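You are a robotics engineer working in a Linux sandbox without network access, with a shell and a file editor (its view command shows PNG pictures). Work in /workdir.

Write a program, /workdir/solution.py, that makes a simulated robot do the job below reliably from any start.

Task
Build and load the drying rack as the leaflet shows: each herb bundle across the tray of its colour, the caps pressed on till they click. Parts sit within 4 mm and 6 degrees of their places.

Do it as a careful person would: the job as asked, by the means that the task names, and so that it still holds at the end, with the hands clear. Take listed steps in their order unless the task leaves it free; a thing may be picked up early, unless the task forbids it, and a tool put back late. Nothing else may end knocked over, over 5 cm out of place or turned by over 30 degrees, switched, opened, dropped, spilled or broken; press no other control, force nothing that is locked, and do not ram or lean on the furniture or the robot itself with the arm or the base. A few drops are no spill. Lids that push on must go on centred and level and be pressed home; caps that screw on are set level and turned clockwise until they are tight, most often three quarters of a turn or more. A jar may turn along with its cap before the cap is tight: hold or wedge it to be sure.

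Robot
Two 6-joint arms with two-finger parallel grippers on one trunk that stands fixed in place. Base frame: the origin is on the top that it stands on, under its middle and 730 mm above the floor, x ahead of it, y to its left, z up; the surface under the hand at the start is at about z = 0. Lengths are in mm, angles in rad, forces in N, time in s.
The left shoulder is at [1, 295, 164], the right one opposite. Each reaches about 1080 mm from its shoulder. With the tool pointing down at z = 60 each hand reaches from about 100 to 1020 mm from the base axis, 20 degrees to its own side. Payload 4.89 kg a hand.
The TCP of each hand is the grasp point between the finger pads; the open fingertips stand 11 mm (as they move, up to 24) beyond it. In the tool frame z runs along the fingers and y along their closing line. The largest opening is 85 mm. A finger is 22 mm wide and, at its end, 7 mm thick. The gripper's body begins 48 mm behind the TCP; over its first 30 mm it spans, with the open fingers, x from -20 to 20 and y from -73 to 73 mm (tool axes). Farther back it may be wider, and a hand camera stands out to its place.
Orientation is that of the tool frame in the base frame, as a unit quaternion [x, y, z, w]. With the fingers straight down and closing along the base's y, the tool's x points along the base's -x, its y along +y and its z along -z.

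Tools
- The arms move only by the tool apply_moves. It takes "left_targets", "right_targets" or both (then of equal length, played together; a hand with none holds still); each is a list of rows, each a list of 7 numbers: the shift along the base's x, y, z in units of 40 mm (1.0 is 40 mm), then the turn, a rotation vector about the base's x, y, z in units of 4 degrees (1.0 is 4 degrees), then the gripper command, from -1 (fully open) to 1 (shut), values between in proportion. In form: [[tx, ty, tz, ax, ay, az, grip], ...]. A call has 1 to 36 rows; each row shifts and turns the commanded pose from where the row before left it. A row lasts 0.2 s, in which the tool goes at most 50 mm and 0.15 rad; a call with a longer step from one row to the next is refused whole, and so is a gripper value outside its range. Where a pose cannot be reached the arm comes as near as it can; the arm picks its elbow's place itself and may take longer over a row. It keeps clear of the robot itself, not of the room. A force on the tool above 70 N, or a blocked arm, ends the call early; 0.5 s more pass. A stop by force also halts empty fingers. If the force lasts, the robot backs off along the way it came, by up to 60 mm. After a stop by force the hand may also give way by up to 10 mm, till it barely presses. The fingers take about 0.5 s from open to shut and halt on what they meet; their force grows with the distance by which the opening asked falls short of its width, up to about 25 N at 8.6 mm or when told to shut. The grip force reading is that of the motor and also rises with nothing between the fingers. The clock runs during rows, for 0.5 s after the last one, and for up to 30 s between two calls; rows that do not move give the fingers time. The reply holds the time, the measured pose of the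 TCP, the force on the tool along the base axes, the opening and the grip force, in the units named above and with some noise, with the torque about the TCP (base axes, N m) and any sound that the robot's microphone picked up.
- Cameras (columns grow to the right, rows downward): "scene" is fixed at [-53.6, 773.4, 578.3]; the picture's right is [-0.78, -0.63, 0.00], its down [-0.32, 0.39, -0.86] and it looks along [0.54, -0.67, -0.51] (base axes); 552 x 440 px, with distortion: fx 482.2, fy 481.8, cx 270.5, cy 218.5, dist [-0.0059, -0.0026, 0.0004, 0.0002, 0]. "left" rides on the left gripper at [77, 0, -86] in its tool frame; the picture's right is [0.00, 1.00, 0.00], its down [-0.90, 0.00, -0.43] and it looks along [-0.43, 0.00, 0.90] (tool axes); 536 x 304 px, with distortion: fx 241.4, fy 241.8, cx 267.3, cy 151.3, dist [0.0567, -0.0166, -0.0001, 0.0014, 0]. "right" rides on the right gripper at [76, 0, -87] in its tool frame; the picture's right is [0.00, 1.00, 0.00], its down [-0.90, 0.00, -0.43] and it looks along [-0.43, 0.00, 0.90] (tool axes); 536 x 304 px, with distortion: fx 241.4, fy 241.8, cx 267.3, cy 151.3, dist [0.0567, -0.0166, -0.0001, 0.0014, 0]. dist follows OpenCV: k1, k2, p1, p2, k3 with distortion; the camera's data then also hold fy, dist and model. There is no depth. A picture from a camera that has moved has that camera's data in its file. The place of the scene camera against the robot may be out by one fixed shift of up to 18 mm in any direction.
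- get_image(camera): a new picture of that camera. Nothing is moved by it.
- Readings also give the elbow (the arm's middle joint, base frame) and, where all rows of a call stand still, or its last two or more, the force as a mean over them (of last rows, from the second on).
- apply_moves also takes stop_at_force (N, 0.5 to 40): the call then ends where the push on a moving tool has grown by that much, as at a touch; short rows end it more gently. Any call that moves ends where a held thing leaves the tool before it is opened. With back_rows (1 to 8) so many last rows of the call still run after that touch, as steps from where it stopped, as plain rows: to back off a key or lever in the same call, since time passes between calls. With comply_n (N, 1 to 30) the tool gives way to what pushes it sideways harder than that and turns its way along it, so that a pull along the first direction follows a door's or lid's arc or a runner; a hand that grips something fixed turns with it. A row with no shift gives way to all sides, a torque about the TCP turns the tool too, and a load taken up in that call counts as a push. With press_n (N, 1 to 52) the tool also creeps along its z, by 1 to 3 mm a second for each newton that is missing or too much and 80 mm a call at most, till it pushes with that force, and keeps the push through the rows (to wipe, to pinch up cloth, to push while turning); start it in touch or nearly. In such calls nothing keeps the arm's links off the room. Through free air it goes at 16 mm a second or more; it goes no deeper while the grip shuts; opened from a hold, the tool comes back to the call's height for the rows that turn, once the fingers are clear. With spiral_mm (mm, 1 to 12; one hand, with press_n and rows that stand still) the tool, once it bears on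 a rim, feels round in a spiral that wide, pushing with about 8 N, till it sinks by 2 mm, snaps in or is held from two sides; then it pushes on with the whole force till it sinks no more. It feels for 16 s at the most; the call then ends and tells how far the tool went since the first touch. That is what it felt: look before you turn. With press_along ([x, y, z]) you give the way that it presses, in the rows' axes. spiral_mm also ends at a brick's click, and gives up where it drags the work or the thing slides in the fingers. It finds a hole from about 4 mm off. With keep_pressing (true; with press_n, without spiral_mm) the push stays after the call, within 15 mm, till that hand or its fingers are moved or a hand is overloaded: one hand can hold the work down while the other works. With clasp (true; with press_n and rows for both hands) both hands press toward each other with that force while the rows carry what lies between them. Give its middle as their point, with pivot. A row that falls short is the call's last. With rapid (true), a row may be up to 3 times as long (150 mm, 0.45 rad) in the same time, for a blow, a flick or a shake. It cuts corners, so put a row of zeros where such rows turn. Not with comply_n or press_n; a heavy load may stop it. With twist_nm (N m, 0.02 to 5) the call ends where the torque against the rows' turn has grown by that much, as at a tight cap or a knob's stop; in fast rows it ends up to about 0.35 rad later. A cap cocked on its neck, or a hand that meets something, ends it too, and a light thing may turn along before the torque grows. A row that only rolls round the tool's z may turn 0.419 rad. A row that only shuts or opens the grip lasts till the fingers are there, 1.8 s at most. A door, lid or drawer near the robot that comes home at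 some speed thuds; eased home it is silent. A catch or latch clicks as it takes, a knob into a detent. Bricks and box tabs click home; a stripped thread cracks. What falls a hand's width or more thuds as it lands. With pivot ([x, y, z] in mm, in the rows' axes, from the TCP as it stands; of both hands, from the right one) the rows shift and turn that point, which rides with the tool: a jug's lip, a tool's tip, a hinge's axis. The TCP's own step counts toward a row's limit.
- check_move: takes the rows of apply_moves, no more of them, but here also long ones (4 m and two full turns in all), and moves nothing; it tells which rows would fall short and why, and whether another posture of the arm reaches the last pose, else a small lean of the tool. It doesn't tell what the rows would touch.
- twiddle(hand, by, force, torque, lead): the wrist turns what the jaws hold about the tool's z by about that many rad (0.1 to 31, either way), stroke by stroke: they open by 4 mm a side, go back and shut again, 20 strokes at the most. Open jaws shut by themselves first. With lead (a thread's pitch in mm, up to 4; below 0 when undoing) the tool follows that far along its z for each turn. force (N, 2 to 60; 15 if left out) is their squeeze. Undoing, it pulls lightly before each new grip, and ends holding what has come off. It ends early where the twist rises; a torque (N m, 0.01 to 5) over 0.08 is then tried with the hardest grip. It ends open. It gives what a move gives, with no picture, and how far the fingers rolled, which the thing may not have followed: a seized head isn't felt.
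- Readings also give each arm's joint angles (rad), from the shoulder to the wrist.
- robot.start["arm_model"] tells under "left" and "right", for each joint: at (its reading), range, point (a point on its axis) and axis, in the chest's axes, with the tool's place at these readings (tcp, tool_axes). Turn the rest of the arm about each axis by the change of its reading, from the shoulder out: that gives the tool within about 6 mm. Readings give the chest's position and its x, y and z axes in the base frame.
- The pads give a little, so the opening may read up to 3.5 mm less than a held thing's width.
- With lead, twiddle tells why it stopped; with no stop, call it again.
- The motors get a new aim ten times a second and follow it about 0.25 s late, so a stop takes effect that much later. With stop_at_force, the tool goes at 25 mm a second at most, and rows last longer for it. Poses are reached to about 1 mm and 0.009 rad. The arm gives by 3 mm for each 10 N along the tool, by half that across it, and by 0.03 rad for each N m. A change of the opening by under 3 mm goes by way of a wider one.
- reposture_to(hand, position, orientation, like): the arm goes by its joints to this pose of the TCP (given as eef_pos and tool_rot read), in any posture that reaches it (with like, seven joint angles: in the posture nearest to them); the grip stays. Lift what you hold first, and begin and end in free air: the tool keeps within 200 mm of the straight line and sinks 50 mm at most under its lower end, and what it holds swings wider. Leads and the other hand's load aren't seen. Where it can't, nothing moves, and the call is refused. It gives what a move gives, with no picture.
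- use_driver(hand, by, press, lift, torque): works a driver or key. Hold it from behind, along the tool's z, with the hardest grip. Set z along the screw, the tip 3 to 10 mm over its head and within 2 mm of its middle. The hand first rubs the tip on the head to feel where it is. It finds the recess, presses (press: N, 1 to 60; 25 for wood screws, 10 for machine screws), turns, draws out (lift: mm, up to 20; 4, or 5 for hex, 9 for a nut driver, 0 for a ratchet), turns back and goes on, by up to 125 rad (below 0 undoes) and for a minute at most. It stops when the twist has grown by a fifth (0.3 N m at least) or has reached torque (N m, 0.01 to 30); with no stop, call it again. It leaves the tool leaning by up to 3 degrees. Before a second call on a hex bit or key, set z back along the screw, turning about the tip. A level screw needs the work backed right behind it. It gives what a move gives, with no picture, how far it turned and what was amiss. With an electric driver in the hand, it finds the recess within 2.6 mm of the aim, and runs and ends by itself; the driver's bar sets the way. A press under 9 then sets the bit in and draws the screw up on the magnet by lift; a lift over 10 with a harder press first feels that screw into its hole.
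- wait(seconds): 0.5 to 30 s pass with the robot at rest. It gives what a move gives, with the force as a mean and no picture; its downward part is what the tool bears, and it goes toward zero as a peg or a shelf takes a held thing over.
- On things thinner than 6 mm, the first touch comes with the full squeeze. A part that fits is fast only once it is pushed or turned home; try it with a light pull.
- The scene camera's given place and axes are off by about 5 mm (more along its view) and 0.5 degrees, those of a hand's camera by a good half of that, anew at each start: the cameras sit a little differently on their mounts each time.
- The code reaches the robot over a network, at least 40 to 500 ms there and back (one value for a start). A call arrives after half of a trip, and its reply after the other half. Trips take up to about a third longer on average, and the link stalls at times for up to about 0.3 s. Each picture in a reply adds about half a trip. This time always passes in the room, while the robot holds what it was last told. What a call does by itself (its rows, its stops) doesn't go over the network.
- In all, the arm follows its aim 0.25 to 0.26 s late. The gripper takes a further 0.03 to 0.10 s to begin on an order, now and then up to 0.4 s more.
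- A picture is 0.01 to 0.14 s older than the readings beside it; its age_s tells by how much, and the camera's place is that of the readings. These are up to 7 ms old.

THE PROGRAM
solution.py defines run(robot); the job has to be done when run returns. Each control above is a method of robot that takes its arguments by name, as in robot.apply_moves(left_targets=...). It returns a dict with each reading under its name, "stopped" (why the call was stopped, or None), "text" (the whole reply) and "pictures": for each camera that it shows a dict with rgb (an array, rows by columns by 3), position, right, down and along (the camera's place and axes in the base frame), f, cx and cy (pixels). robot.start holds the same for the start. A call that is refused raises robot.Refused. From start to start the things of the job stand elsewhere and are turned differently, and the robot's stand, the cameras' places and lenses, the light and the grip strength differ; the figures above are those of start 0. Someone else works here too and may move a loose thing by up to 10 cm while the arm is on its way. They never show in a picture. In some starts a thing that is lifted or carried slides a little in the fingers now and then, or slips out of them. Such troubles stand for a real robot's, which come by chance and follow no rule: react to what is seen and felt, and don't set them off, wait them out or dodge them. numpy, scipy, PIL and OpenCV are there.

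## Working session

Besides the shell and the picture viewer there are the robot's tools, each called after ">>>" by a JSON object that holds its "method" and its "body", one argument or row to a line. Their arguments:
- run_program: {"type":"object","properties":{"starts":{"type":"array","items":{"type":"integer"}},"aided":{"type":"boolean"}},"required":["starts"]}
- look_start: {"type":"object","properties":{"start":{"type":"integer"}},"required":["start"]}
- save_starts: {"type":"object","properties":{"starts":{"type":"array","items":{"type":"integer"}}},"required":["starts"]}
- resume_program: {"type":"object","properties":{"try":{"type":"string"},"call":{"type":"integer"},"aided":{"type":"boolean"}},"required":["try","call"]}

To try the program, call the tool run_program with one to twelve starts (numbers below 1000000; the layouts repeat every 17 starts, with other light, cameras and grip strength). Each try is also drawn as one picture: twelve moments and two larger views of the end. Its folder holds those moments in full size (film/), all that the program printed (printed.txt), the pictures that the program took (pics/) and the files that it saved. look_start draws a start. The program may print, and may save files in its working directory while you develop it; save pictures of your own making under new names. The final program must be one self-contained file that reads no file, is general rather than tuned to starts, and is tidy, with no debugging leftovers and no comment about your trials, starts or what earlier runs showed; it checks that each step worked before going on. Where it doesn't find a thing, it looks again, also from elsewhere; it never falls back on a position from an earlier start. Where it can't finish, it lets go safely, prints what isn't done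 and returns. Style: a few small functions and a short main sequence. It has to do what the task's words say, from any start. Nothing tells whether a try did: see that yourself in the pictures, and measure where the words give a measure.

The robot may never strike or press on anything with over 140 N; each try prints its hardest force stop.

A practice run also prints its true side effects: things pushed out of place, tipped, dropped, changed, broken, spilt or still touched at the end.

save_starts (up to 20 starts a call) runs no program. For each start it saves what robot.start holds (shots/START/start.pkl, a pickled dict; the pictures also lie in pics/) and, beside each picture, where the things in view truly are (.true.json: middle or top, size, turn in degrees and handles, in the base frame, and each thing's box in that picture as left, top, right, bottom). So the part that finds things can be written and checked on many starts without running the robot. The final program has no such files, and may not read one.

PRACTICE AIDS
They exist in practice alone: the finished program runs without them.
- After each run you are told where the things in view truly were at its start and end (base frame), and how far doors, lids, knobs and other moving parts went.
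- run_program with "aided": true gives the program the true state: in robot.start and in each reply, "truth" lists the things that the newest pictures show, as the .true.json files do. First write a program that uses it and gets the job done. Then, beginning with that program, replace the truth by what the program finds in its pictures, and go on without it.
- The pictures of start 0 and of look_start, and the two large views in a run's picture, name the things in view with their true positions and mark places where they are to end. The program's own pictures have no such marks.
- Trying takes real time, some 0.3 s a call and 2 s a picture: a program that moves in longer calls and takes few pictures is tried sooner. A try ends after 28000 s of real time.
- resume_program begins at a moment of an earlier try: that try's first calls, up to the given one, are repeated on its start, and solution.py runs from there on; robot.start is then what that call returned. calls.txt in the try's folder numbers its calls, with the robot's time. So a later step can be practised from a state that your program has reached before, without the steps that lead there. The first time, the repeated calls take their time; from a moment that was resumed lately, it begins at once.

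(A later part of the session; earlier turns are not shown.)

>>> {"method": "run_program", "body": {
  "starts": [9,10,11,12,13,14,15,16],
  "aided": true
}}

```text
start 9: the program ran to its end; ended at 38 s after 23 calls; force stops 0; side effects: none; picture: runs/008_start9/film.png
truly, at the start (base frame, mm): rack foot middle [409.0, -71.0, 16.0], turned -95.0 degrees; ladder side middle [438.0, 137.0, 121.0], turned -90.0 degrees; top rail middle [340.0, 329.0, 6.0], turned -89.0 degrees; ladder side middle [438.0, 73.0, 121.0], turned -90.0 degrees; top rail middle [494.0, 345.0, 6.0], turned 25.0 degrees; green drying tray middle [201.0, -261.0, 12.0], turned 68.0 degrees; mint bundle middle [416.0, -436.0, 9.0], turned -131.0 degrees; yellow drying tray middle [197.0, 194.0, 12.0], turned 10.0 degrees; chamomile bundle middle [479.0, -322.0, 9.0], turned -58.0 degrees; rose bundle middle [370.0, -322.0, 9.0], turned -129.0 degrees; purple drying tray middle [196.0, -56.0, 12.0], turned 57.0 degrees; lavender bundle middle [581.0, -519.0, 9.0], turned 62.0 degrees; drying sign middle [438.0, 203.0, 54.0], turned 0.0 degrees; dowel cap middle [674.0, -371.0, 9.0], turned 176.0 degrees; dowel cap middle [385.0, -243.0, 9.0], turned -82.0 degrees; dowel cap middle [645.0, -253.0, 9.0], turned 118.0 degrees
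truly, at the end (base frame, mm): rack foot middle [409.0, -71.0, 16.0], turned -95.0 degrees; ladder side middle [438.0, 137.0, 121.0], turned -90.0 degrees; top rail middle [340.0, 329.0, 6.0], turned -89.0 degrees; ladder side middle [438.0, 73.0, 121.0], turned -90.0 degrees; top rail middle [494.0, 345.0, 6.0], turned 25.0 degrees; green drying tray middle [201.0, -261.0, 12.0], turned 68.0 degrees; mint bundle middle [416.0, -436.0, 9.0], turned -131.0 degrees; yellow drying tray middle [197.0, 194.0, 12.0], turned 10.0 degrees; chamomile bundle middle [479.0, -322.0, 9.0], turned -58.0 degrees; red drying tray middle [274.0, -512.0, 12.0], turned -113.0 degrees; rose bundle middle [370.0, -322.0, 9.0], turned -129.0 degrees; purple drying tray middle [196.0, -56.0, 12.0], turned 57.0 degrees; lavender bundle middle [581.0, -519.0, 9.0], turned 62.0 degrees; drying sign middle [438.0, 203.0, 54.0], turned 0.0 degrees; dowel cap middle [674.0, -371.0, 9.0], turned 176.0 degrees; dowel cap middle [385.0, -243.0, 9.0], turned -82.0 degrees
left go [551.6 101.7 360. ] -> [551.6 102.8 359.8] aerr [0.  0.1 0. ] [0.342 0.183 0.    1.337 1.522 1.571 0.342] [0.1 0.  0.7] []
right go [ 571.8 -473.2  360. ] -> [ 572.  -473.1  361.1] aerr [ 0.   0.1 -0. ] [-0.367  0.012  0.     1.524  1.536  1.571 -0.365] [1.1 0.2 0.1] []
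left go [450 430 360] -> [448.5 429.3 360.1] aerr [ 0.3 -0.   0. ] [-0.379 -0.302  0.     1.789  1.489  1.566 -0.38 ] [ 0.8  0.6 -0.1] []
right go [ 533.4 -400.   339.5] -> [ 533.6 -400.2  338.8] aerr [ 0.1 -0.1 -0. ] [-0.201  0.185  0.     1.34   1.096  1.656 -0.182] [ 0.6 -0.3  0. ] []
right go [ 385.8 -397.1  339.5] -> [ 387.6 -396.3  339.2] aerr [-0.2 -0.4 -0. ] [-0.03  -0.358  0.     1.918  1.487  2.    -1.412] [ 0.1 -0.5  0. ] []
right go [ 425.8 -167.1  339.5] -> [ 424.7 -165.9  338.5] aerr [0.1 0.2 0. ] [ 0.49   0.037  0.     1.543  1.302  1.915 -0.855] [ 1.1 -0.9  0.1] []
right go [ 251.  -103.3  339.5] -> [ 250.  -104.1  341. ] aerr [-0.   0.2 -0.1] [ 0.942 -0.326  0.     1.927  1.655  2.007 -1.688] [0.  0.4 0.3] []
right go [ 420 -430  360] -> [ 419.9 -431.   361.2] aerr [-0.2 -0.1 -0. ] [-0.414 -0.374  0.     1.833  1.456  1.567 -1.461] [ 1.  -0.1  0.1] []
right go [ 420 -430  360] -> [ 421.  -430.1  360. ] aerr [-0.2  0.2  0.3] [-0.412 -0.374  0.     1.836  1.464  1.567 -0.407] [-0.2  0.2  0.6] []
left go [533.4 400.  339.5] -> [535.5 399.8 340.1] aerr [-0.3  0.   0.2] [-0.197  0.188  0.     1.333  1.096  1.658 -0.18 ] [ 0.4 -1.   0. ] []
left go [385.8 397.1 339.5] -> [385.2 397.4 338.3] aerr [-0.1 -0.2  0.2] [-0.03  -0.367  0.     1.929  1.494  2.005 -1.414] [-0.6 -0.3  0.3] []
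left go [425.8 167.1 339.5] -> [426.4 167.4 337.9] aerr [-0.4 -0.1  0. ] [ 0.485  0.042  0.     1.539  1.297  1.916 -0.86 ] [-0.6  0.5 -0.3] []
left go [251.  103.3 339.5] -> [250.9 104.1 341.3] aerr [ 0.3  0.2 -0.1] [ 0.939 -0.326  0.     1.927  1.656  2.004 -1.691] [0.7 0.7 0.1] []
left go [420 430 360] -> [420.6 430.8 360.1] aerr [ 0.7  0.3 -0.1] [-0.419 -0.375  0.     1.836  1.461  1.559 -1.464] [ 0.6  0.4 -0.4] []
left go [420 430 360] -> [420. 429. 360.] aerr [ 0.1 -0.2 -0.1] [-0.407 -0.372  0.     1.834  1.457  1.571 -0.405] [ 0.6 -0.7  0. ] []

start 10: the program ran to its end; ended at 34 s after 23 calls; force stops 0; side effects: none; picture: runs/008_start10/film.png
truly, at the start (base frame, mm): rack foot middle [335.0, 6.0, 16.0], turned -23.0 degrees; ladder side middle [438.0, 237.0, 121.0], turned -90.0 degrees; top rail middle [345.0, 447.0, 6.0], turned 175.0 degrees; ladder side middle [438.0, 173.0, 121.0], turned -90.0 degrees; top rail middle [592.0, 410.0, 6.0], turned 97.0 degrees; green drying tray middle [158.0, -218.0, 12.0], turned -93.0 degrees; mint bundle middle [448.0, -345.0, 9.0], turned -85.0 degrees; yellow drying tray middle [227.0, 344.0, 12.0], turned 178.0 degrees; chamomile bundle middle [473.0, -197.0, 9.0], turned 128.0 degrees; red drying tray middle [271.0, -474.0, 12.0], turned -91.0 degrees; rose bundle middle [584.0, -328.0, 9.0], turned 110.0 degrees; purple drying tray middle [228.0, 175.0, 12.0], turned 175.0 degrees; lavender bundle middle [312.0, -169.0, 9.0], turned -122.0 degrees; drying sign middle [438.0, 303.0, 54.0], turned 0.0 degrees; dowel cap middle [476.0, -78.0, 9.0], turned -163.0 degrees; dowel cap middle [480.0, 20.0, 9.0], turned 60.0 degrees
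truly, at the end (base frame, mm): rack foot middle [335.0, 6.0, 16.0], turned -23.0 degrees; ladder side middle [438.0, 237.0, 121.0], turned -90.0 degrees; top rail middle [345.0, 447.0, 6.0], turned 175.0 degrees; ladder side middle [438.0, 173.0, 121.0], turned -90.0 degrees; top rail middle [592.0, 410.0, 6.0], turned 97.0 degrees; green drying tray middle [158.0, -218.0, 12.0], turned -93.0 degrees; mint bundle middle [448.0, -345.0, 9.0], turned -85.0 degrees; yellow drying tray middle [227.0, 344.0, 12.0], turned 178.0 degrees; chamomile bundle middle [473.0, -197.0, 9.0], turned 128.0 degrees; red drying tray middle [271.0, -474.0, 12.0], turned -91.0 degrees; rose bundle middle [584.0, -328.0, 9.0], turned 110.0 degrees; purple drying tray middle [228.0, 175.0, 12.0], turned 175.0 degrees; lavender bundle middle [312.0, -169.0, 9.0], turned -122.0 degrees; drying sign middle [438.0, 303.0, 54.0], turned 0.0 degrees; dowel cap middle [476.0, -78.0, 9.0], turned -163.0 degrees; dowel cap middle [480.0, 20.0, 9.0], turned 60.0 degrees
left go [540.1 152.  360. ] -> [538.8 152.5 360. ] aerr [0.  0.1 0. ] [0.262 0.094 0.    1.438 1.534 1.571 0.262] [ 0.7 -0.3 -0.3] []
right go [ 617.  -400.7  360. ] -> [ 616.7 -400.7  359.8] aerr [ 0.   0.1 -0. ] [-0.208  0.115  0.     1.417  1.532  1.573 -0.208] [-0.3 -0.8 -0.4] []
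left go [450 430 360] -> [450.6 430.2 359.4] aerr [ 0.3 -0.   0. ] [-0.38  -0.297  0.     1.787  1.492  1.566 -0.38 ] [ 0.   0.1 -0.2] []
right go [ 533.4 -400.   339.5] -> [ 533.9 -400.1  339.9] aerr [-0.1  0.2 -0.1] [-0.201  0.183  0.     1.339  1.098  1.655 -0.183] [0.1 0.9 0. ] []
right go [ 385.8 -397.1  339.5] -> [ 386.  -396.2  339.5] aerr [0.  0.4 0.2] [-0.026 -0.367  0.     1.925  1.494  2.004 -1.403] [-0.4  0.3  0.1] []
right go [ 425.8 -167.1  339.5] -> [ 425.3 -167.6  339.3] aerr [ 0.4 -0.  -0.2] [ 0.487  0.038  0.     1.539  1.295  1.916 -0.862] [ 0.5 -0.1 -0.6] []
right go [ 251.  -103.3  339.5] -> [ 250.9 -103.   339.4] aerr [ 0.3 -0.2  0.1] [ 0.941 -0.318  0.     1.922  1.648  2.004 -1.688] [-0.1 -0.3 -1. ] []
right go [ 420 -430  360] -> [ 420.  -432.   360.7] aerr [-0.4  0.2  0.3] [-0.421 -0.375  0.     1.836  1.459  1.562 -1.464] [ 0.8 -0.7 -0.2] []
right go [ 420 -430  360] -> [ 420.5 -429.1  359. ] aerr [ 0.2 -0.1 -0.2] [-0.403 -0.372  0.     1.838  1.466  1.576 -0.407] [0.7 0.1 0.6] []
left go [533.4 400.  339.5] -> [534.2 399.3 340.1] aerr [-0.6 -0.1  0.1] [-0.195  0.187  0.     1.335  1.093  1.662 -0.175] [-0.4 -1.1  0.4] []
left go [385.8 397.1 339.5] -> [386.2 397.5 338.8] aerr [ 0.3 -0.1  0.2] [-0.033 -0.365  0.     1.925  1.494  2.    -1.419] [ 0.   0.2 -0.9] []
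left go [425.8 167.1 339.5] -> [424.4 166.9 340.1] aerr [-0.3 -0.1  0.1] [ 0.489  0.037  0.     1.539  1.293  1.915 -0.859] [ 1.  -0.5 -0.1] []
left go [251.  103.3 339.5] -> [252.  102.6 338.1] aerr [-0.2  0.1 -0.2] [ 0.941 -0.316  0.     1.925  1.656  2.007 -1.684] [-0.5 -0.1 -0.4] []
left go [420 430 360] -> [420.2 431.2 361.6] aerr [ 0.2  0.1 -0.2] [-0.415 -0.375  0.     1.834  1.459  1.567 -1.459] [-0.2  0.7  0.2] []
left go [420 430 360] -> [420.1 429.4 358.7] aerr [-0.1  0.2  0.2] [-0.408 -0.377  0.     1.843  1.47   1.571 -0.412] [ 0.  -0.1 -0.4] []

start 11: the program ran to its end; ended at 39 s after 23 calls; force stops 0; side effects: none; picture: runs/008_start11/film.png
truly, at the start (base frame, mm): rack foot middle [374.0, -62.0, 16.0], turned 172.0 degrees; ladder side middle [438.0, 137.0, 121.0], turned -90.0 degrees; top rail middle [300.0, 399.0, 6.0], turned -150.0 degrees; ladder side middle [438.0, 73.0, 121.0], turned -90.0 degrees; top rail middle [501.0, 306.0, 6.0], turned -51.0 degrees; green drying tray middle [224.0, -276.0, 12.0], turned -129.0 degrees; mint bundle middle [478.0, -590.0, 9.0], turned 72.0 degrees; yellow drying tray middle [264.0, 239.0, 12.0], turned 175.0 degrees; chamomile bundle middle [396.0, -294.0, 9.0], turned -170.0 degrees; red drying tray middle [209.0, -549.0, 12.0], turned 70.0 degrees; rose bundle middle [657.0, -415.0, 9.0], turned -152.0 degrees; purple drying tray middle [242.0, 92.0, 12.0], turned -178.0 degrees; lavender bundle middle [420.0, -467.0, 9.0], turned -74.0 degrees; drying sign middle [438.0, 203.0, 54.0], turned 0.0 degrees; dowel cap middle [482.0, -199.0, 9.0], turned 0.0 degrees; dowel cap middle [668.0, -324.0, 9.0], turned 51.0 degrees
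truly, at the end (base frame, mm): rack foot middle [374.0, -62.0, 16.0], turned 172.0 degrees; ladder side middle [438.0, 137.0, 121.0], turned -90.0 degrees; top rail middle [300.0, 399.0, 6.0], turned -150.0 degrees; ladder side middle [438.0, 73.0, 121.0], turned -90.0 degrees; top rail middle [501.0, 306.0, 6.0], turned -51.0 degrees; green drying tray middle [224.0, -276.0, 12.0], turned -129.0 degrees; mint bundle middle [478.0, -590.0, 9.0], turned 72.0 degrees; yellow drying tray middle [264.0, 239.0, 12.0], turned 175.0 degrees; chamomile bundle middle [396.0, -294.0, 9.0], turned -170.0 degrees; red drying tray middle [209.0, -549.0, 12.0], turned 70.0 degrees; rose bundle middle [657.0, -415.0, 9.0], turned -152.0 degrees; purple drying tray middle [242.0, 92.0, 12.0], turned -178.0 degrees; lavender bundle middle [420.0, -467.0, 9.0], turned -74.0 degrees; drying sign middle [438.0, 203.0, 54.0], turned 0.0 degrees; dowel cap middle [482.0, -199.0, 9.0], turned 0.0 degrees; dowel cap middle [668.0, -324.0, 9.0], turned 51.0 degrees
left go [559.7  40.1 360. ] -> [559.9  40.4 360.3] aerr [0. 0. 0.] [0.435 0.291 0.    1.199 1.492 1.571 0.435] [ 0.2  0.6 -0.8] []
right go [ 452.2 -554.2  360. ] -> [ 452.  -553.2  360.2] aerr [ 0.1 -0.   0. ] [-0.658 -0.239  0.     1.745  1.51   1.571 -0.656] [ 0.2  0.1 -0.5] []
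left go [450 430 360] -> [449.6 429.4 360. ] aerr [0.1 0.1 0. ] [-0.377 -0.298  0.     1.789  1.491  1.569 -0.377] [0.  0.2 0.4] []
right go [ 533.4 -400.   339.5] -> [ 533.3 -401.4  340.8] aerr [-0.   0.  -0.2] [-0.202  0.183  0.     1.337  1.091  1.656 -0.187] [ 0.6 -1.   0.6] []
right go [ 385.8 -397.1  339.5] -> [ 385.8 -396.8  339.8] aerr [-0.  -0.3  0.3] [-0.03  -0.361  0.     1.92   1.485  2.002 -1.405] [-0.6  0.1 -0.1] []
right go [ 425.8 -167.1  339.5] -> [ 428.3 -166.   338.6] aerr [0.  0.1 0. ] [ 0.485  0.044  0.     1.536  1.302  1.913 -0.86 ] [ 0.6  0.3 -1. ] []
right go [ 251.  -103.3  339.5] -> [ 248.5 -104.1  339.5] aerr [0.  0.2 0. ] [ 0.946 -0.325  0.     1.929  1.651  2.007 -1.682] [-0.1  0.  -0.5] []
right go [ 420 -430  360] -> [ 421.5 -430.8  360.2] aerr [-0.3  0.3 -0. ] [-0.414 -0.375  0.     1.836  1.466  1.566 -1.461] [-0.8  0.  -0.5] []
right go [ 420 -430  360] -> [ 420.1 -428.5  359.9] aerr [0.  0.  0.1] [-0.405 -0.374  0.     1.836  1.463  1.571 -0.403] [ 0.2  0.3 -0.1] []
left go [533.4 400.  339.5] -> [533.8 399.7 338.8] aerr [-0.2 -0.1  0.2] [-0.197  0.185  0.     1.34   1.096  1.658 -0.18 ] [-0.3  0.   0.5] []
left go [385.8 397.1 339.5] -> [385.6 399.2 340.6] aerr [ 0.  -0.4  0.1] [-0.037 -0.367  0.     1.922  1.487  2.002 -1.422] [ 0.1 -0.2 -1.1] []
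left go [425.8 167.1 339.5] -> [424.4 166.5 338.7] aerr [-0.4  0.3  0.1] [ 0.492  0.037  0.     1.545  1.302  1.918 -0.855] [ 0.3 -0.8 -0.4] []
left go [251.  103.3 339.5] -> [253.1 102.2 339.8] aerr [-0.1  0.  -0.3] [ 0.937 -0.314  0.     1.92   1.653  2.005 -1.686] [-1.  -1.   0.6] []
left go [420 430 360] -> [418.  430.9 361.6] aerr [0.5 0.1 0. ] [-0.419 -0.38   0.     1.836  1.456  1.562 -1.466] [-0.6  1.5  1.2] []
left go [420 430 360] -> [420.3 429.8 359.3] aerr [-0.3 -0.2 -0.3] [-0.403 -0.372  0.     1.836  1.463  1.578 -0.4  ] [0.  0.7 0.1] []

start 12: the program ran to its end; ended at 37 s after 23 calls; force stops 0; side effects: none; picture: runs/008_start12/film.png
truly, at the start (base frame, mm): rack foot middle [401.0, 26.0, 16.0], turned -96.0 degrees; ladder side middle [438.0, 237.0, 121.0], turned -90.0 degrees; top rail middle [576.0, 492.0, 6.0], turned -173.0 degrees; ladder side middle [438.0, 173.0, 121.0], turned -90.0 degrees; top rail middle [599.0, 316.0, 6.0], turned -162.0 degrees; green drying tray middle [199.0, 75.0, 12.0], turned -86.0 degrees; mint bundle middle [281.0, -151.0, 9.0], turned 0.0 degrees; yellow drying tray middle [267.0, 461.0, 12.0], turned 58.0 degrees; chamomile bundle middle [580.0, -269.0, 9.0], turned 106.0 degrees; red drying tray middle [317.0, -408.0, 12.0], turned -37.0 degrees; rose bundle middle [432.0, -242.0, 9.0], turned -116.0 degrees; purple drying tray middle [245.0, 252.0, 12.0], turned -15.0 degrees; lavender bundle middle [526.0, -416.0, 9.0], turned 62.0 degrees; drying sign middle [438.0, 303.0, 54.0], turned 0.0 degrees; dowel cap middle [415.0, -133.0, 9.0], turned -134.0 degrees; dowel cap middle [511.0, -235.0, 9.0], turned 107.0 degrees
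truly, at the end (base frame, mm): rack foot middle [401.0, 26.0, 16.0], turned -96.0 degrees; ladder side middle [438.0, 237.0, 121.0], turned -90.0 degrees; top rail middle [576.0, 492.0, 6.0], turned -173.0 degrees; ladder side middle [438.0, 173.0, 121.0], turned -90.0 degrees; top rail middle [599.0, 316.0, 6.0], turned -162.0 degrees; green drying tray middle [199.0, 75.0, 12.0], turned -86.0 degrees; mint bundle middle [281.0, -151.0, 9.0], turned 0.0 degrees; yellow drying tray middle [267.0, 461.0, 12.0], turned 58.0 degrees; chamomile bundle middle [580.0, -269.0, 9.0], turned 106.0 degrees; red drying tray middle [317.0, -408.0, 12.0], turned -37.0 degrees; rose bundle middle [432.0, -242.0, 9.0], turned -116.0 degrees; purple drying tray middle [245.0, 252.0, 12.0], turned -15.0 degrees; lavender bundle middle [526.0, -416.0, 9.0], turned 62.0 degrees; drying sign middle [438.0, 303.0, 54.0], turned 0.0 degrees; dowel cap middle [119.0, -143.0, 9.0], turned 16.0 degrees; dowel cap middle [415.0, -133.0, 9.0], turned -134.0 degrees
left go [543.  140.7 360. ] -> [542.8 140.9 360. ] aerr [0.  0.1 0. ] [0.281 0.117 0.    1.414 1.532 1.571 0.281] [-0.2  0.3 -0.8] []
right go [ 634.6 -401.9  360. ] -> [ 634.6 -398.8  359. ] aerr [ 0.   0.1 -0. ] [-0.197  0.159  0.     1.368  1.529  1.573 -0.197] [ 0.4 -0.4  0.7] []
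left go [450 430 360] -> [449.3 429.5 358.7] aerr [0.3 0.1 0. ] [-0.379 -0.3    0.     1.792  1.492  1.566 -0.38 ] [0.3 0.4 0.7] []
right go [ 533.4 -400.   339.5] -> [ 535.6 -401.4  339.4] aerr [0.  0.  0.1] [-0.202  0.188  0.     1.333  1.094  1.655 -0.182] [-0.2  0.   0.2] []
right go [ 385.8 -397.1  339.5] -> [ 383.8 -397.8  340.6] aerr [-0. -0. -0.] [-0.033 -0.372  0.     1.925  1.489  2.002 -1.414] [ 0.1 -0.9  0.7] []
right go [ 425.8 -167.1  339.5] -> [ 427.2 -166.   338. ] aerr [0.3 0.1 0.2] [ 0.487  0.044  0.     1.538  1.3    1.913 -0.857] [0.  0.1 0.1] []
right go [ 251.  -103.3  339.5] -> [ 248.4 -105.8  339.3] aerr [-0.1 -0.2 -0.3] [ 0.941 -0.332  0.     1.934  1.655  2.    -1.693] [-0.1  0.2 -0.5] []
right go [ 420 -430  360] -> [ 420.4 -429.5  359.2] aerr [-0.3 -0.  -0.1] [-0.408 -0.374  0.     1.838  1.463  1.567 -1.457] [ 0.8 -0.4  1.5] []
right go [ 420 -430  360] -> [ 421.2 -428.8  362.3] aerr [ 0.1 -0.3  0.2] [-0.4   -0.367  0.     1.826  1.454  1.576 -0.396] [-1.  -0.8 -0.1] []
left go [533.4 400.  339.5] -> [534.8 399.6 339.9] aerr [-0.4 -0.2  0.1] [-0.195  0.188  0.     1.332  1.091  1.662 -0.176] [-0.2 -0.2  0.1] []
left go [385.8 397.1 339.5] -> [385.3 397.8 341.2] aerr [ 0.  -0.3 -0.1] [-0.031 -0.365  0.     1.918  1.482  2.004 -1.414] [ 0.5 -0.2  0.1] []
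left go [425.8 167.1 339.5] -> [426.1 168.5 338.5] aerr [-0.   0.1 -0. ] [ 0.483  0.035  0.     1.545  1.304  1.913 -0.866] [ 0.4  0.2 -0.1] []
left go [251.  103.3 339.5] -> [252.7 101.7 340.5] aerr [-0.  -0.   0.2] [ 0.939 -0.316  0.     1.92   1.655  2.004 -1.693] [ 0.  -0.1  0.2] []
left go [420 430 360] -> [420.3 431.8 360.7] aerr [ 0.1  0.1 -0.2] [-0.415 -0.375  0.     1.836  1.464  1.569 -1.459] [ 0.   0.1 -0.8] []
left go [420 430 360] -> [419.  428.8 358.9] aerr [-0.3  0.1  0.1] [-0.405 -0.379  0.     1.841  1.468  1.574 -0.407] [ 0.8  0.5 -0.2] []

start 13: the program ran to its end; ended at 37 s after 23 calls; force stops 0; side effects: none; picture: runs/008_start13/film.png
truly, at the start (base frame, mm): rack foot middle [418.0, -70.0, 16.0], turned -178.0 degrees; ladder side middle [438.0, 137.0, 121.0], turned -90.0 degrees; top rail middle [581.0, 332.0, 6.0], turned 132.0 degrees; ladder side middle [438.0, 73.0, 121.0], turned -90.0 degrees; top rail middle [463.0, 368.0, 6.0], turned 95.0 degrees; green drying tray middle [202.0, -170.0, 12.0], turned 138.0 degrees; mint bundle middle [688.0, -444.0, 9.0], turned 107.0 degrees; yellow drying tray middle [241.0, 332.0, 12.0], turned 85.0 degrees; chamomile bundle middle [406.0, -394.0, 9.0], turned 20.0 degrees; red drying tray middle [239.0, -508.0, 12.0], turned -127.0 degrees; rose bundle middle [418.0, -306.0, 9.0], turned 19.0 degrees; purple drying tray middle [268.0, 109.0, 12.0], turned -89.0 degrees; lavender bundle middle [495.0, -553.0, 9.0], turned -157.0 degrees; drying sign middle [438.0, 203.0, 54.0], turned 0.0 degrees; dowel cap middle [613.0, -343.0, 9.0], turned 164.0 degrees; dowel cap middle [457.0, -245.0, 9.0], turned -178.0 degrees
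truly, at the end (base frame, mm): rack foot middle [418.0, -70.0, 16.0], turned -178.0 degrees; ladder side middle [438.0, 137.0, 121.0], turned -90.0 degrees; top rail middle [581.0, 332.0, 6.0], turned 132.0 degrees; ladder side middle [438.0, 73.0, 121.0], turned -90.0 degrees; top rail middle [463.0, 368.0, 6.0], turned 95.0 degrees; green drying tray middle [202.0, -170.0, 12.0], turned 138.0 degrees; mint bundle middle [688.0, -444.0, 9.0], turned 107.0 degrees; yellow drying tray middle [241.0, 332.0, 12.0], turned 85.0 degrees; chamomile bundle middle [406.0, -394.0, 9.0], turned 20.0 degrees; red drying tray middle [239.0, -508.0, 12.0], turned -127.0 degrees; rose bundle middle [418.0, -306.0, 9.0], turned 19.0 degrees; purple drying tray middle [268.0, 109.0, 12.0], turned -89.0 degrees; lavender bundle middle [495.0, -553.0, 9.0], turned -157.0 degrees; drying sign middle [438.0, 203.0, 54.0], turned 0.0 degrees; dowel cap middle [613.0, -343.0, 9.0], turned 164.0 degrees; dowel cap middle [457.0, -245.0, 9.0], turned -178.0 degrees
left go [472.9 -41.9 360. ] -> [475.  -40.8 360.6] aerr [0.1 0.1 0. ] [0.62  0.272 0.    1.223 1.497 1.571 0.62 ] [-0.1  0.  -1.1] []
right go [ 423.9 -431.5  360. ] -> [ 424.4 -433.7  361.9] aerr [0.  0.2 0. ] [-0.414 -0.365  0.     1.827  1.466  1.569 -0.414] [ 0.8  0.  -0.1] []
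left go [450 430 360] -> [449.  429.2 357.9] aerr [ 0.2 -0.   0. ] [-0.379 -0.3    0.     1.794  1.492  1.566 -0.38 ] [0.3 0.  0.6] []
right go [ 533.4 -400.   339.5] -> [ 532.7 -397.6  336.9] aerr [ 0.1 -0.2 -0. ] [-0.195  0.185  0.     1.346  1.098  1.656 -0.178] [ 0.3 -0.5 -1. ] []
right go [ 385.8 -397.1  339.5] -> [ 386.4 -397.5  340. ] aerr [-0.   0.   0.1] [-0.031 -0.365  0.     1.922  1.491  2.002 -1.41 ] [-0.2 -1.2 -0.2] []
right go [ 425.8 -167.1  339.5] -> [ 424.1 -167.9  339.5] aerr [ 0.1 -0.1  0.2] [ 0.485  0.035  0.     1.541  1.295  1.911 -0.859] [-0.3 -0.8  0.2] []
right go [ 251.  -103.3  339.5] -> [ 252.2 -103.5  338.6] aerr [ 0.   0.2 -0.5] [ 0.941 -0.323  0.     1.932  1.665  2.009 -1.696] [-0.1 -0.3  0.7] []
right go [ 420 -430  360] -> [ 420.9 -429.3  360.6] aerr [-0.6 -0.2  0.3] [-0.412 -0.37   0.     1.831  1.456  1.564 -1.456] [ 0.7 -0.5 -0.6] []
right go [ 420 -430  360] -> [ 419.6 -429.4  359.6] aerr [ 0.  -0.1  0. ] [-0.407 -0.374  0.     1.838  1.461  1.573 -0.408] [-0.4 -0.4  0.5] []
left go [533.4 400.  339.5] -> [533.1 399.2 339.8] aerr [-0.6 -0.1  0.1] [-0.194  0.185  0.     1.337  1.093  1.663 -0.175] [ 0.5 -0.4 -0.7] []
left go [385.8 397.1 339.5] -> [384.5 396.6 339.5] aerr [-0.1 -0.4  0. ] [-0.026 -0.365  0.     1.923  1.484  2.004 -1.407] [ 0.6 -0.2 -0.1] []
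left go [425.8 167.1 339.5] -> [426.4 165.5 342.6] aerr [-0.1  0.   0.1] [ 0.489  0.042  0.     1.527  1.29   1.913 -0.86 ] [ 0.3 -0.7  0.2] []
left go [251.  103.3 339.5] -> [251.2 106.4 336.4] aerr [-0.1 -0.1 -0.1] [ 0.934 -0.326  0.     1.937  1.66   2.004 -1.693] [ 0.3 -0.9  0.6] []
left go [420 430 360] -> [420.  428.6 360. ] aerr [ 0.3 -0.   0. ] [-0.408 -0.375  0.     1.838  1.461  1.567 -1.456] [ 0.1 -0.1  0.5] []
left go [420 430 360] -> [419.5 430.8 360.9] aerr [-0.1  0.1 -0.3] [-0.412 -0.377  0.     1.836  1.463  1.571 -0.405] [ 0.4 -1.2 -0.3] []

start 14: the program ran to its end; ended at 33 s after 23 calls; force stops 0; side effects: none; picture: runs/008_start14/film.png
truly, at the start (base frame, mm): rack foot middle [406.0, -63.0, 16.0], turned 173.0 degrees; ladder side middle [438.0, 137.0, 121.0], turned -90.0 degrees; top rail middle [559.0, 334.0, 6.0], turned 87.0 degrees; ladder side middle [438.0, 73.0, 121.0], turned -90.0 degrees; top rail middle [327.0, 321.0, 6.0], turned 94.0 degrees; mint bundle middle [592.0, -358.0, 9.0], turned -8.0 degrees; yellow drying tray middle [193.0, 226.0, 12.0], turned 136.0 degrees; chamomile bundle middle [499.0, -316.0, 9.0], turned -87.0 degrees; red drying tray middle [234.0, -516.0, 12.0], turned 127.0 degrees; rose bundle middle [379.0, -223.0, 9.0], turned -112.0 degrees; lavender bundle middle [483.0, -436.0, 9.0], turned 180.0 degrees; drying sign middle [438.0, 203.0, 54.0], turned 0.0 degrees; dowel cap middle [437.0, 35.0, 9.0], turned -103.0 degrees; dowel cap middle [503.0, -503.0, 9.0], turned -159.0 degrees; dowel cap middle [447.0, -200.0, 9.0], turned 148.0 degrees; dowel cap middle [596.0, -479.0, 9.0], turned 148.0 degrees
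truly, at the end (base frame, mm): rack foot middle [406.0, -63.0, 16.0], turned 173.0 degrees; ladder side middle [438.0, 137.0, 121.0], turned -90.0 degrees; top rail middle [559.0, 334.0, 6.0], turned 87.0 degrees; ladder side middle [438.0, 73.0, 121.0], turned -90.0 degrees; top rail middle [327.0, 321.0, 6.0], turned 94.0 degrees; green drying tray middle [215.0, -274.0, 12.0], turned 9.0 degrees; mint bundle middle [592.0, -358.0, 9.0], turned -8.0 degrees; yellow drying tray middle [193.0, 226.0, 12.0], turned 136.0 degrees; chamomile bundle middle [499.0, -316.0, 9.0], turned -87.0 degrees; red drying tray middle [234.0, -516.0, 12.0], turned 127.0 degrees; rose bundle middle [379.0, -223.0, 9.0], turned -112.0 degrees; purple drying tray middle [199.0, -125.0, 12.0], turned 1.0 degrees; lavender bundle middle [483.0, -436.0, 9.0], turned 180.0 degrees; drying sign middle [438.0, 203.0, 54.0], turned 0.0 degrees; dowel cap middle [437.0, 35.0, 9.0], turned -103.0 degrees; dowel cap middle [503.0, -503.0, 9.0], turned -159.0 degrees
left go [557.   67.5 360. ] -> [557.   67.7 359.2] aerr [0. 0. 0.] [0.394 0.244 0.    1.264 1.508 1.571 0.394] [-0.2  0.8 -0.4] []
right go [ 580.9 -448.2  360. ] -> [ 581.1 -448.2  359.9] aerr [ 0.   0.1 -0. ] [-0.314  0.028  0.     1.51   1.538  1.571 -0.312] [-0.7 -0.7 -0.4] []
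left go [450 430 360] -> [448.7 429.  361.1] aerr [0.3 0.1 0. ] [-0.379 -0.302  0.     1.787  1.485  1.566 -0.379] [0.7 0.7 0.7] []
right go [ 533.4 -400.   339.5] -> [ 533.  -400.1  340.4] aerr [0.  0.3 0.1] [-0.201  0.18   0.     1.342  1.098  1.653 -0.182] [0.2 0.  0.4] []
right go [ 385.8 -397.1  339.5] -> [ 386.2 -397.1  338.6] aerr [ 0.3 -0.1 -0.1] [-0.026 -0.363  0.     1.927  1.494  2.009 -1.408] [ 0.1  0.3 -0.3] []
right go [ 425.8 -167.1  339.5] -> [ 425.5 -167.2  339. ] aerr [ 0.1  0.2 -0.1] [ 0.487  0.037  0.     1.541  1.3    1.913 -0.862] [-0.4 -0.5  0.6] []
right go [ 251.  -103.3  339.5] -> [ 251.9 -103.3  341.4] aerr [ 0.4 -0.1  0.3] [ 0.941 -0.316  0.     1.916  1.642  2.007 -1.684] [ 0.5  0.5 -0.6] []
right go [ 420 -430  360] -> [ 419.7 -429.8  359.3] aerr [-0.2  0.1 -0.1] [-0.412 -0.377  0.     1.84   1.463  1.566 -1.463] [-1.2  0.3 -0.4] []
right go [ 420 -430  360] -> [ 419.6 -429.5  359.5] aerr [ 0.3 -0.2  0.1] [-0.405 -0.374  0.     1.838  1.463  1.576 -0.403] [0.1 0.8 0.5] []
left go [533.4 400.  339.5] -> [535.  401.1 339.2] aerr [-0.4  0.   0.2] [-0.199  0.187  0.     1.337  1.096  1.662 -0.18 ] [0.5 0.3 0.1] []
left go [385.8 397.1 339.5] -> [385.3 396.4 338.9] aerr [-0.1 -0.3 -0.1] [-0.026 -0.361  0.     1.922  1.485  2.004 -1.407] [-1.  -0.3 -0.8] []
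left go [425.8 167.1 339.5] -> [425.2 166.8 338.6] aerr [-0.3  0.  -0. ] [ 0.487  0.038  0.     1.541  1.299  1.915 -0.859] [-1.   0.3 -0.3] []
left go [251.  103.3 339.5] -> [252.4 103.2 340.6] aerr [ 0.  -0.3  0.2] [ 0.935 -0.321  0.     1.922  1.653  2.    -1.698] [0.5 0.6 0.2] []
left go [420 430 360] -> [418.7 430.  360.7] aerr [ 0.2  0.1 -0.4] [-0.414 -0.379  0.     1.838  1.459  1.567 -1.454] [-0.1  0.2  0.1] []
left go [420 430 360] -> [419.8 429.3 359.5] aerr [ 0.1 -0.2  0.1] [-0.407 -0.372  0.     1.836  1.459  1.571 -0.408] [ 0.4  0.2 -0.2] []

start 15: the program ran to its end; ended at 38 s after 23 calls; force stops 0; side effects: none; picture: runs/008_start15/film.png
truly, at the start (base frame, mm): rack foot middle [408.0, -76.0, 16.0], turned 82.0 degrees; ladder side middle [438.0, 137.0, 121.0], turned -90.0 degrees; top rail middle [193.0, 131.0, 6.0], turned -176.0 degrees; ladder side middle [438.0, 73.0, 121.0], turned -90.0 degrees; top rail middle [511.0, 343.0, 6.0], turned 166.0 degrees; green drying tray middle [240.0, -246.0, 12.0], turned -87.0 degrees; mint bundle middle [323.0, -397.0, 9.0], turned -84.0 degrees; yellow drying tray middle [189.0, 274.0, 12.0], turned -39.0 degrees; chamomile bundle middle [449.0, -305.0, 9.0], turned -99.0 degrees; red drying tray middle [259.0, -540.0, 12.0], turned 167.0 degrees; rose bundle middle [388.0, -295.0, 9.0], turned -90.0 degrees; purple drying tray middle [205.0, -13.0, 12.0], turned 32.0 degrees; lavender bundle middle [418.0, -543.0, 9.0], turned -134.0 degrees; drying sign middle [438.0, 203.0, 54.0], turned 0.0 degrees; dowel cap middle [443.0, -215.0, 9.0], turned -30.0 degrees; dowel cap middle [589.0, -381.0, 9.0], turned 77.0 degrees
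truly, at the end (base frame, mm): rack foot middle [408.0, -76.0, 16.0], turned 82.0 degrees; ladder side middle [438.0, 137.0, 121.0], turned -90.0 degrees; top rail middle [193.0, 131.0, 6.0], turned -176.0 degrees; ladder side middle [438.0, 73.0, 121.0], turned -90.0 degrees; top rail middle [511.0, 343.0, 6.0], turned 166.0 degrees; green drying tray middle [240.0, -246.0, 12.0], turned -87.0 degrees; mint bundle middle [323.0, -397.0, 9.0], turned -84.0 degrees; yellow drying tray middle [189.0, 274.0, 12.0], turned -39.0 degrees; chamomile bundle middle [449.0, -305.0, 9.0], turned -99.0 degrees; red drying tray middle [259.0, -540.0, 12.0], turned 167.0 degrees; rose bundle middle [388.0, -295.0, 9.0], turned -90.0 degrees; purple drying tray middle [205.0, -13.0, 12.0], turned 32.0 degrees; lavender bundle middle [418.0, -543.0, 9.0], turned -134.0 degrees; drying sign middle [438.0, 203.0, 54.0], turned 0.0 degrees; dowel cap middle [443.0, -215.0, 9.0], turned -30.0 degrees; dowel cap middle [589.0, -381.0, 9.0], turned 77.0 degrees
left go [559.1  47.4 360. ] -> [558.9  48.3 359.8] aerr [0. 0. 0.] [0.422 0.278 0.    1.22  1.497 1.571 0.422] [ 0.2 -0.4 -0.1] []
right go [ 555.2 -518.6  360. ] -> [ 556.2 -517.   360.9] aerr [0.1 0.1 0. ] [-0.461 -0.01   0.     1.546  1.538  1.571 -0.461] [ 0.1 -0.7 -1.2] []
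left go [450 430 360] -> [447.6 429.4 359.5] aerr [0.1 0.  0. ] [-0.379 -0.304  0.     1.792  1.489  1.569 -0.38 ] [ 0.4 -1.3 -0.7] []
right go [ 533.4 -400.   339.5] -> [ 536.3 -402.8  339.4] aerr [-0.   0.  -0.2] [-0.204  0.188  0.     1.333  1.098  1.658 -0.187] [-0.4  0.   0.5] []
right go [ 385.8 -397.1  339.5] -> [ 383.5 -395.9  339.7] aerr [ 0.4 -0.2  0.5] [-0.024 -0.367  0.     1.925  1.482  2.007 -1.396] [-0.3  0.3  0.1] []
right go [ 425.8 -167.1  339.5] -> [ 423.8 -167.2  333.5] aerr [ 0.   0.1 -0.2] [ 0.487  0.033  0.     1.56   1.316  1.913 -0.864] [0.4 0.5 0.3] []
right go [ 251.  -103.3  339.5] -> [ 252.7 -104.2  342.6] aerr [-0.1 -0.3 -0.1] [ 0.934 -0.323  0.     1.918  1.648  2.002 -1.696] [0.6 0.3 0.8] []
right go [ 420 -430  360] -> [ 419.5 -431.1  358.9] aerr [-0.1  0.2  0.3] [-0.415 -0.379  0.     1.841  1.466  1.567 -1.459] [ 0.1 -0.3 -1. ] []
right go [ 420 -430  360] -> [ 420.3 -429.   362.3] aerr [-0.1 -0.3  0. ] [-0.405 -0.37   0.     1.827  1.452  1.573 -0.407] [ 0.  -0.1  0.3] []
left go [533.4 400.  339.5] -> [536.  401.4 339.2] aerr [-0.3 -0.1  0.2] [-0.201  0.19   0.     1.332  1.094  1.66  -0.182] [ 0.1 -0.3 -0.1] []
left go [385.8 397.1 339.5] -> [384.9 395.2 339.2] aerr [ 0.2 -0.5 -0.1] [-0.026 -0.363  0.     1.922  1.482  1.998 -1.407] [0.4 0.3 0.7] []
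left go [425.8 167.1 339.5] -> [423.5 169.  342.7] aerr [ 0.   0.4 -0.1] [ 0.485  0.028  0.     1.541  1.297  1.913 -0.86 ] [0.  0.3 0.5] []
left go [251.  103.3 339.5] -> [253.1 101.7 340. ] aerr [-0.1  0.1 -0.2] [ 0.941 -0.314  0.     1.92   1.655  2.005 -1.688] [ 0.4 -0.1  0.7] []
left go [420 430 360] -> [421.3 430.3 356.5] aerr [ 0.  -0.2  0.3] [-0.408 -0.372  0.     1.843  1.47   1.569 -1.461] [ 0.5 -0.2  0. ] []
left go [420 430 360] -> [419.5 429.6 361.4] aerr [0.  0.1 0. ] [-0.408 -0.377  0.     1.836  1.461  1.571 -0.41 ] [ 0.8 -0.6  0.5] []

start 16: the program ran to its end; ended at 40 s after 23 calls; force stops 0; side effects: none; picture: runs/008_start16/film.png
truly, at the start (base frame, mm): rack foot middle [427.0, -24.0, 16.0], turned 91.0 degrees; ladder side middle [438.0, 187.0, 121.0], turned -90.0 degrees; top rail middle [514.0, 349.0, 6.0], turned 150.0 degrees; ladder side middle [438.0, 123.0, 121.0], turned -90.0 degrees; top rail middle [346.0, 373.0, 6.0], turned -48.0 degrees; green drying tray middle [241.0, -221.0, 12.0], turned 26.0 degrees; mint bundle middle [479.0, -368.0, 9.0], turned -89.0 degrees; yellow drying tray middle [280.0, 202.0, 12.0], turned -93.0 degrees; chamomile bundle middle [461.0, -228.0, 9.0], turned 106.0 degrees; red drying tray middle [203.0, -437.0, 12.0], turned 74.0 degrees; rose bundle middle [382.0, -240.0, 9.0], turned -85.0 degrees; purple drying tray middle [208.0, 1.0, 12.0], turned -80.0 degrees; lavender bundle middle [384.0, -456.0, 9.0], turned -72.0 degrees; drying sign middle [438.0, 253.0, 54.0], turned 0.0 degrees; dowel cap middle [408.0, -376.0, 9.0], turned -91.0 degrees; dowel cap middle [311.0, -444.0, 9.0], turned 73.0 degrees
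truly, at the end (base frame, mm): rack foot middle [427.0, -24.0, 16.0], turned 91.0 degrees; ladder side middle [438.0, 187.0, 121.0], turned -90.0 degrees; top rail middle [514.0, 349.0, 6.0], turned 150.0 degrees; ladder side middle [438.0, 123.0, 121.0], turned -90.0 degrees; top rail middle [346.0, 373.0, 6.0], turned -48.0 degrees; green drying tray middle [241.0, -221.0, 12.0], turned 26.0 degrees; mint bundle middle [479.0, -368.0, 9.0], turned -89.0 degrees; yellow drying tray middle [280.0, 202.0, 12.0], turned -93.0 degrees; chamomile bundle middle [461.0, -228.0, 9.0], turned 106.0 degrees; red drying tray middle [203.0, -437.0, 12.0], turned 74.0 degrees; rose bundle middle [382.0, -240.0, 9.0], turned -85.0 degrees; purple drying tray middle [208.0, 1.0, 12.0], turned -80.0 degrees; lavender bundle middle [384.0, -456.0, 9.0], turned -72.0 degrees; drying sign middle [438.0, 253.0, 54.0], turned 0.0 degrees; dowel cap middle [408.0, -376.0, 9.0], turned -91.0 degrees; dowel cap middle [311.0, -444.0, 9.0], turned 73.0 degrees
left go [558.4  53.7 360. ] -> [558.   51.8 359.7] aerr [0.  0.1 0. ] [0.419 0.271 0.    1.229 1.501 1.571 0.419] [-0.4 -0.1 -0.3] []
right go [ 467.2 -310.3  360. ] -> [ 467.2 -310.4  360.9] aerr [0. 0. 0.] [-0.061 -0.218  0.     1.728  1.511  1.571 -0.061] [0.7 0.9 0.2] []
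left go [450 430 360] -> [449.9 431.3 360. ] aerr [ 0.1 -0.1  0. ] [-0.38  -0.298  0.     1.787  1.491  1.569 -0.382] [-0.5  0.4  0. ] []
right go [ 533.4 -400.   339.5] -> [ 532.4 -399.   338.9] aerr [ 0.  -0.1  0.1] [-0.199  0.182  0.     1.342  1.094  1.655 -0.18 ] [-0.3  0.3 -0.3] []
right go [ 385.8 -397.1  339.5] -> [ 388.3 -397.6  340.2] aerr [-0.1 -0.1 -0.2] [-0.033 -0.36   0.     1.918  1.492  2.    -1.419] [-0.1  0.  -0.3] []
right go [ 425.8 -167.1  339.5] -> [ 423.4 -166.7  338.5] aerr [-0.  -0.2  0. ] [ 0.487  0.037  0.     1.543  1.297  1.909 -0.86 ] [-0.6 -0.3  0. ] []
right go [ 251.  -103.3  339.5] -> [ 254.6 -106.   340.5] aerr [0.1 0.5 0.1] [ 0.932 -0.325  0.     1.93   1.662  2.011 -1.696] [0.8 0.  0.6] []
right go [ 420 -430  360] -> [ 419.6 -427.1  358.9] aerr [-0.6  0.3 -0. ] [-0.41  -0.379  0.     1.843  1.464  1.56  -1.457] [-0.1 -0.8  0.5] []
right go [ 420 -430  360] -> [ 418.  -430.6  361.4] aerr [ 0.1 -0.6  0.1] [-0.408 -0.374  0.     1.831  1.45   1.576 -0.407] [ 1.4 -0.2  0.9] []
left go [533.4 400.  339.5] -> [534.1 401.  340.1] aerr [-0.1  0.   0. ] [-0.201  0.185  0.     1.337  1.094  1.658 -0.183] [ 1.1  0.4 -1.3] []
left go [385.8 397.1 339.5] -> [386.1 394.4 338.9] aerr [-0.1  0.   0.2] [-0.021 -0.363  0.     1.923  1.491  2.004 -1.405] [ 0.  -0.9 -0.5] []
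left go [425.8 167.1 339.5] -> [427.7 167.7 339.6] aerr [-0.3 -0.1  0.1] [ 0.485  0.042  0.     1.534  1.295  1.916 -0.864] [-0.7 -0.3 -0.3] []
left go [251.  103.3 339.5] -> [248.9 104.8 338.5] aerr [ 0.3 -0.4 -0.3] [ 0.939 -0.326  0.     1.929  1.649  1.997 -1.684] [-0.2 -0.2  0.3] []
left go [420 430 360] -> [418.3 428.4 361.5] aerr [-0.2 -0.   0. ] [-0.405 -0.379  0.     1.834  1.457  1.573 -1.452] [ 0.  -0.1  0.1] []
left go [420 430 360] -> [422.2 431.1 359.3] aerr [-0.1 -0.1 -0.3] [-0.408 -0.368  0.     1.834  1.466  1.573 -0.405] [-0.3 -0.5 -0.1] []
```

```bash
cd /workdir; python3 dev/lay.py
```

```text
(no output)
```

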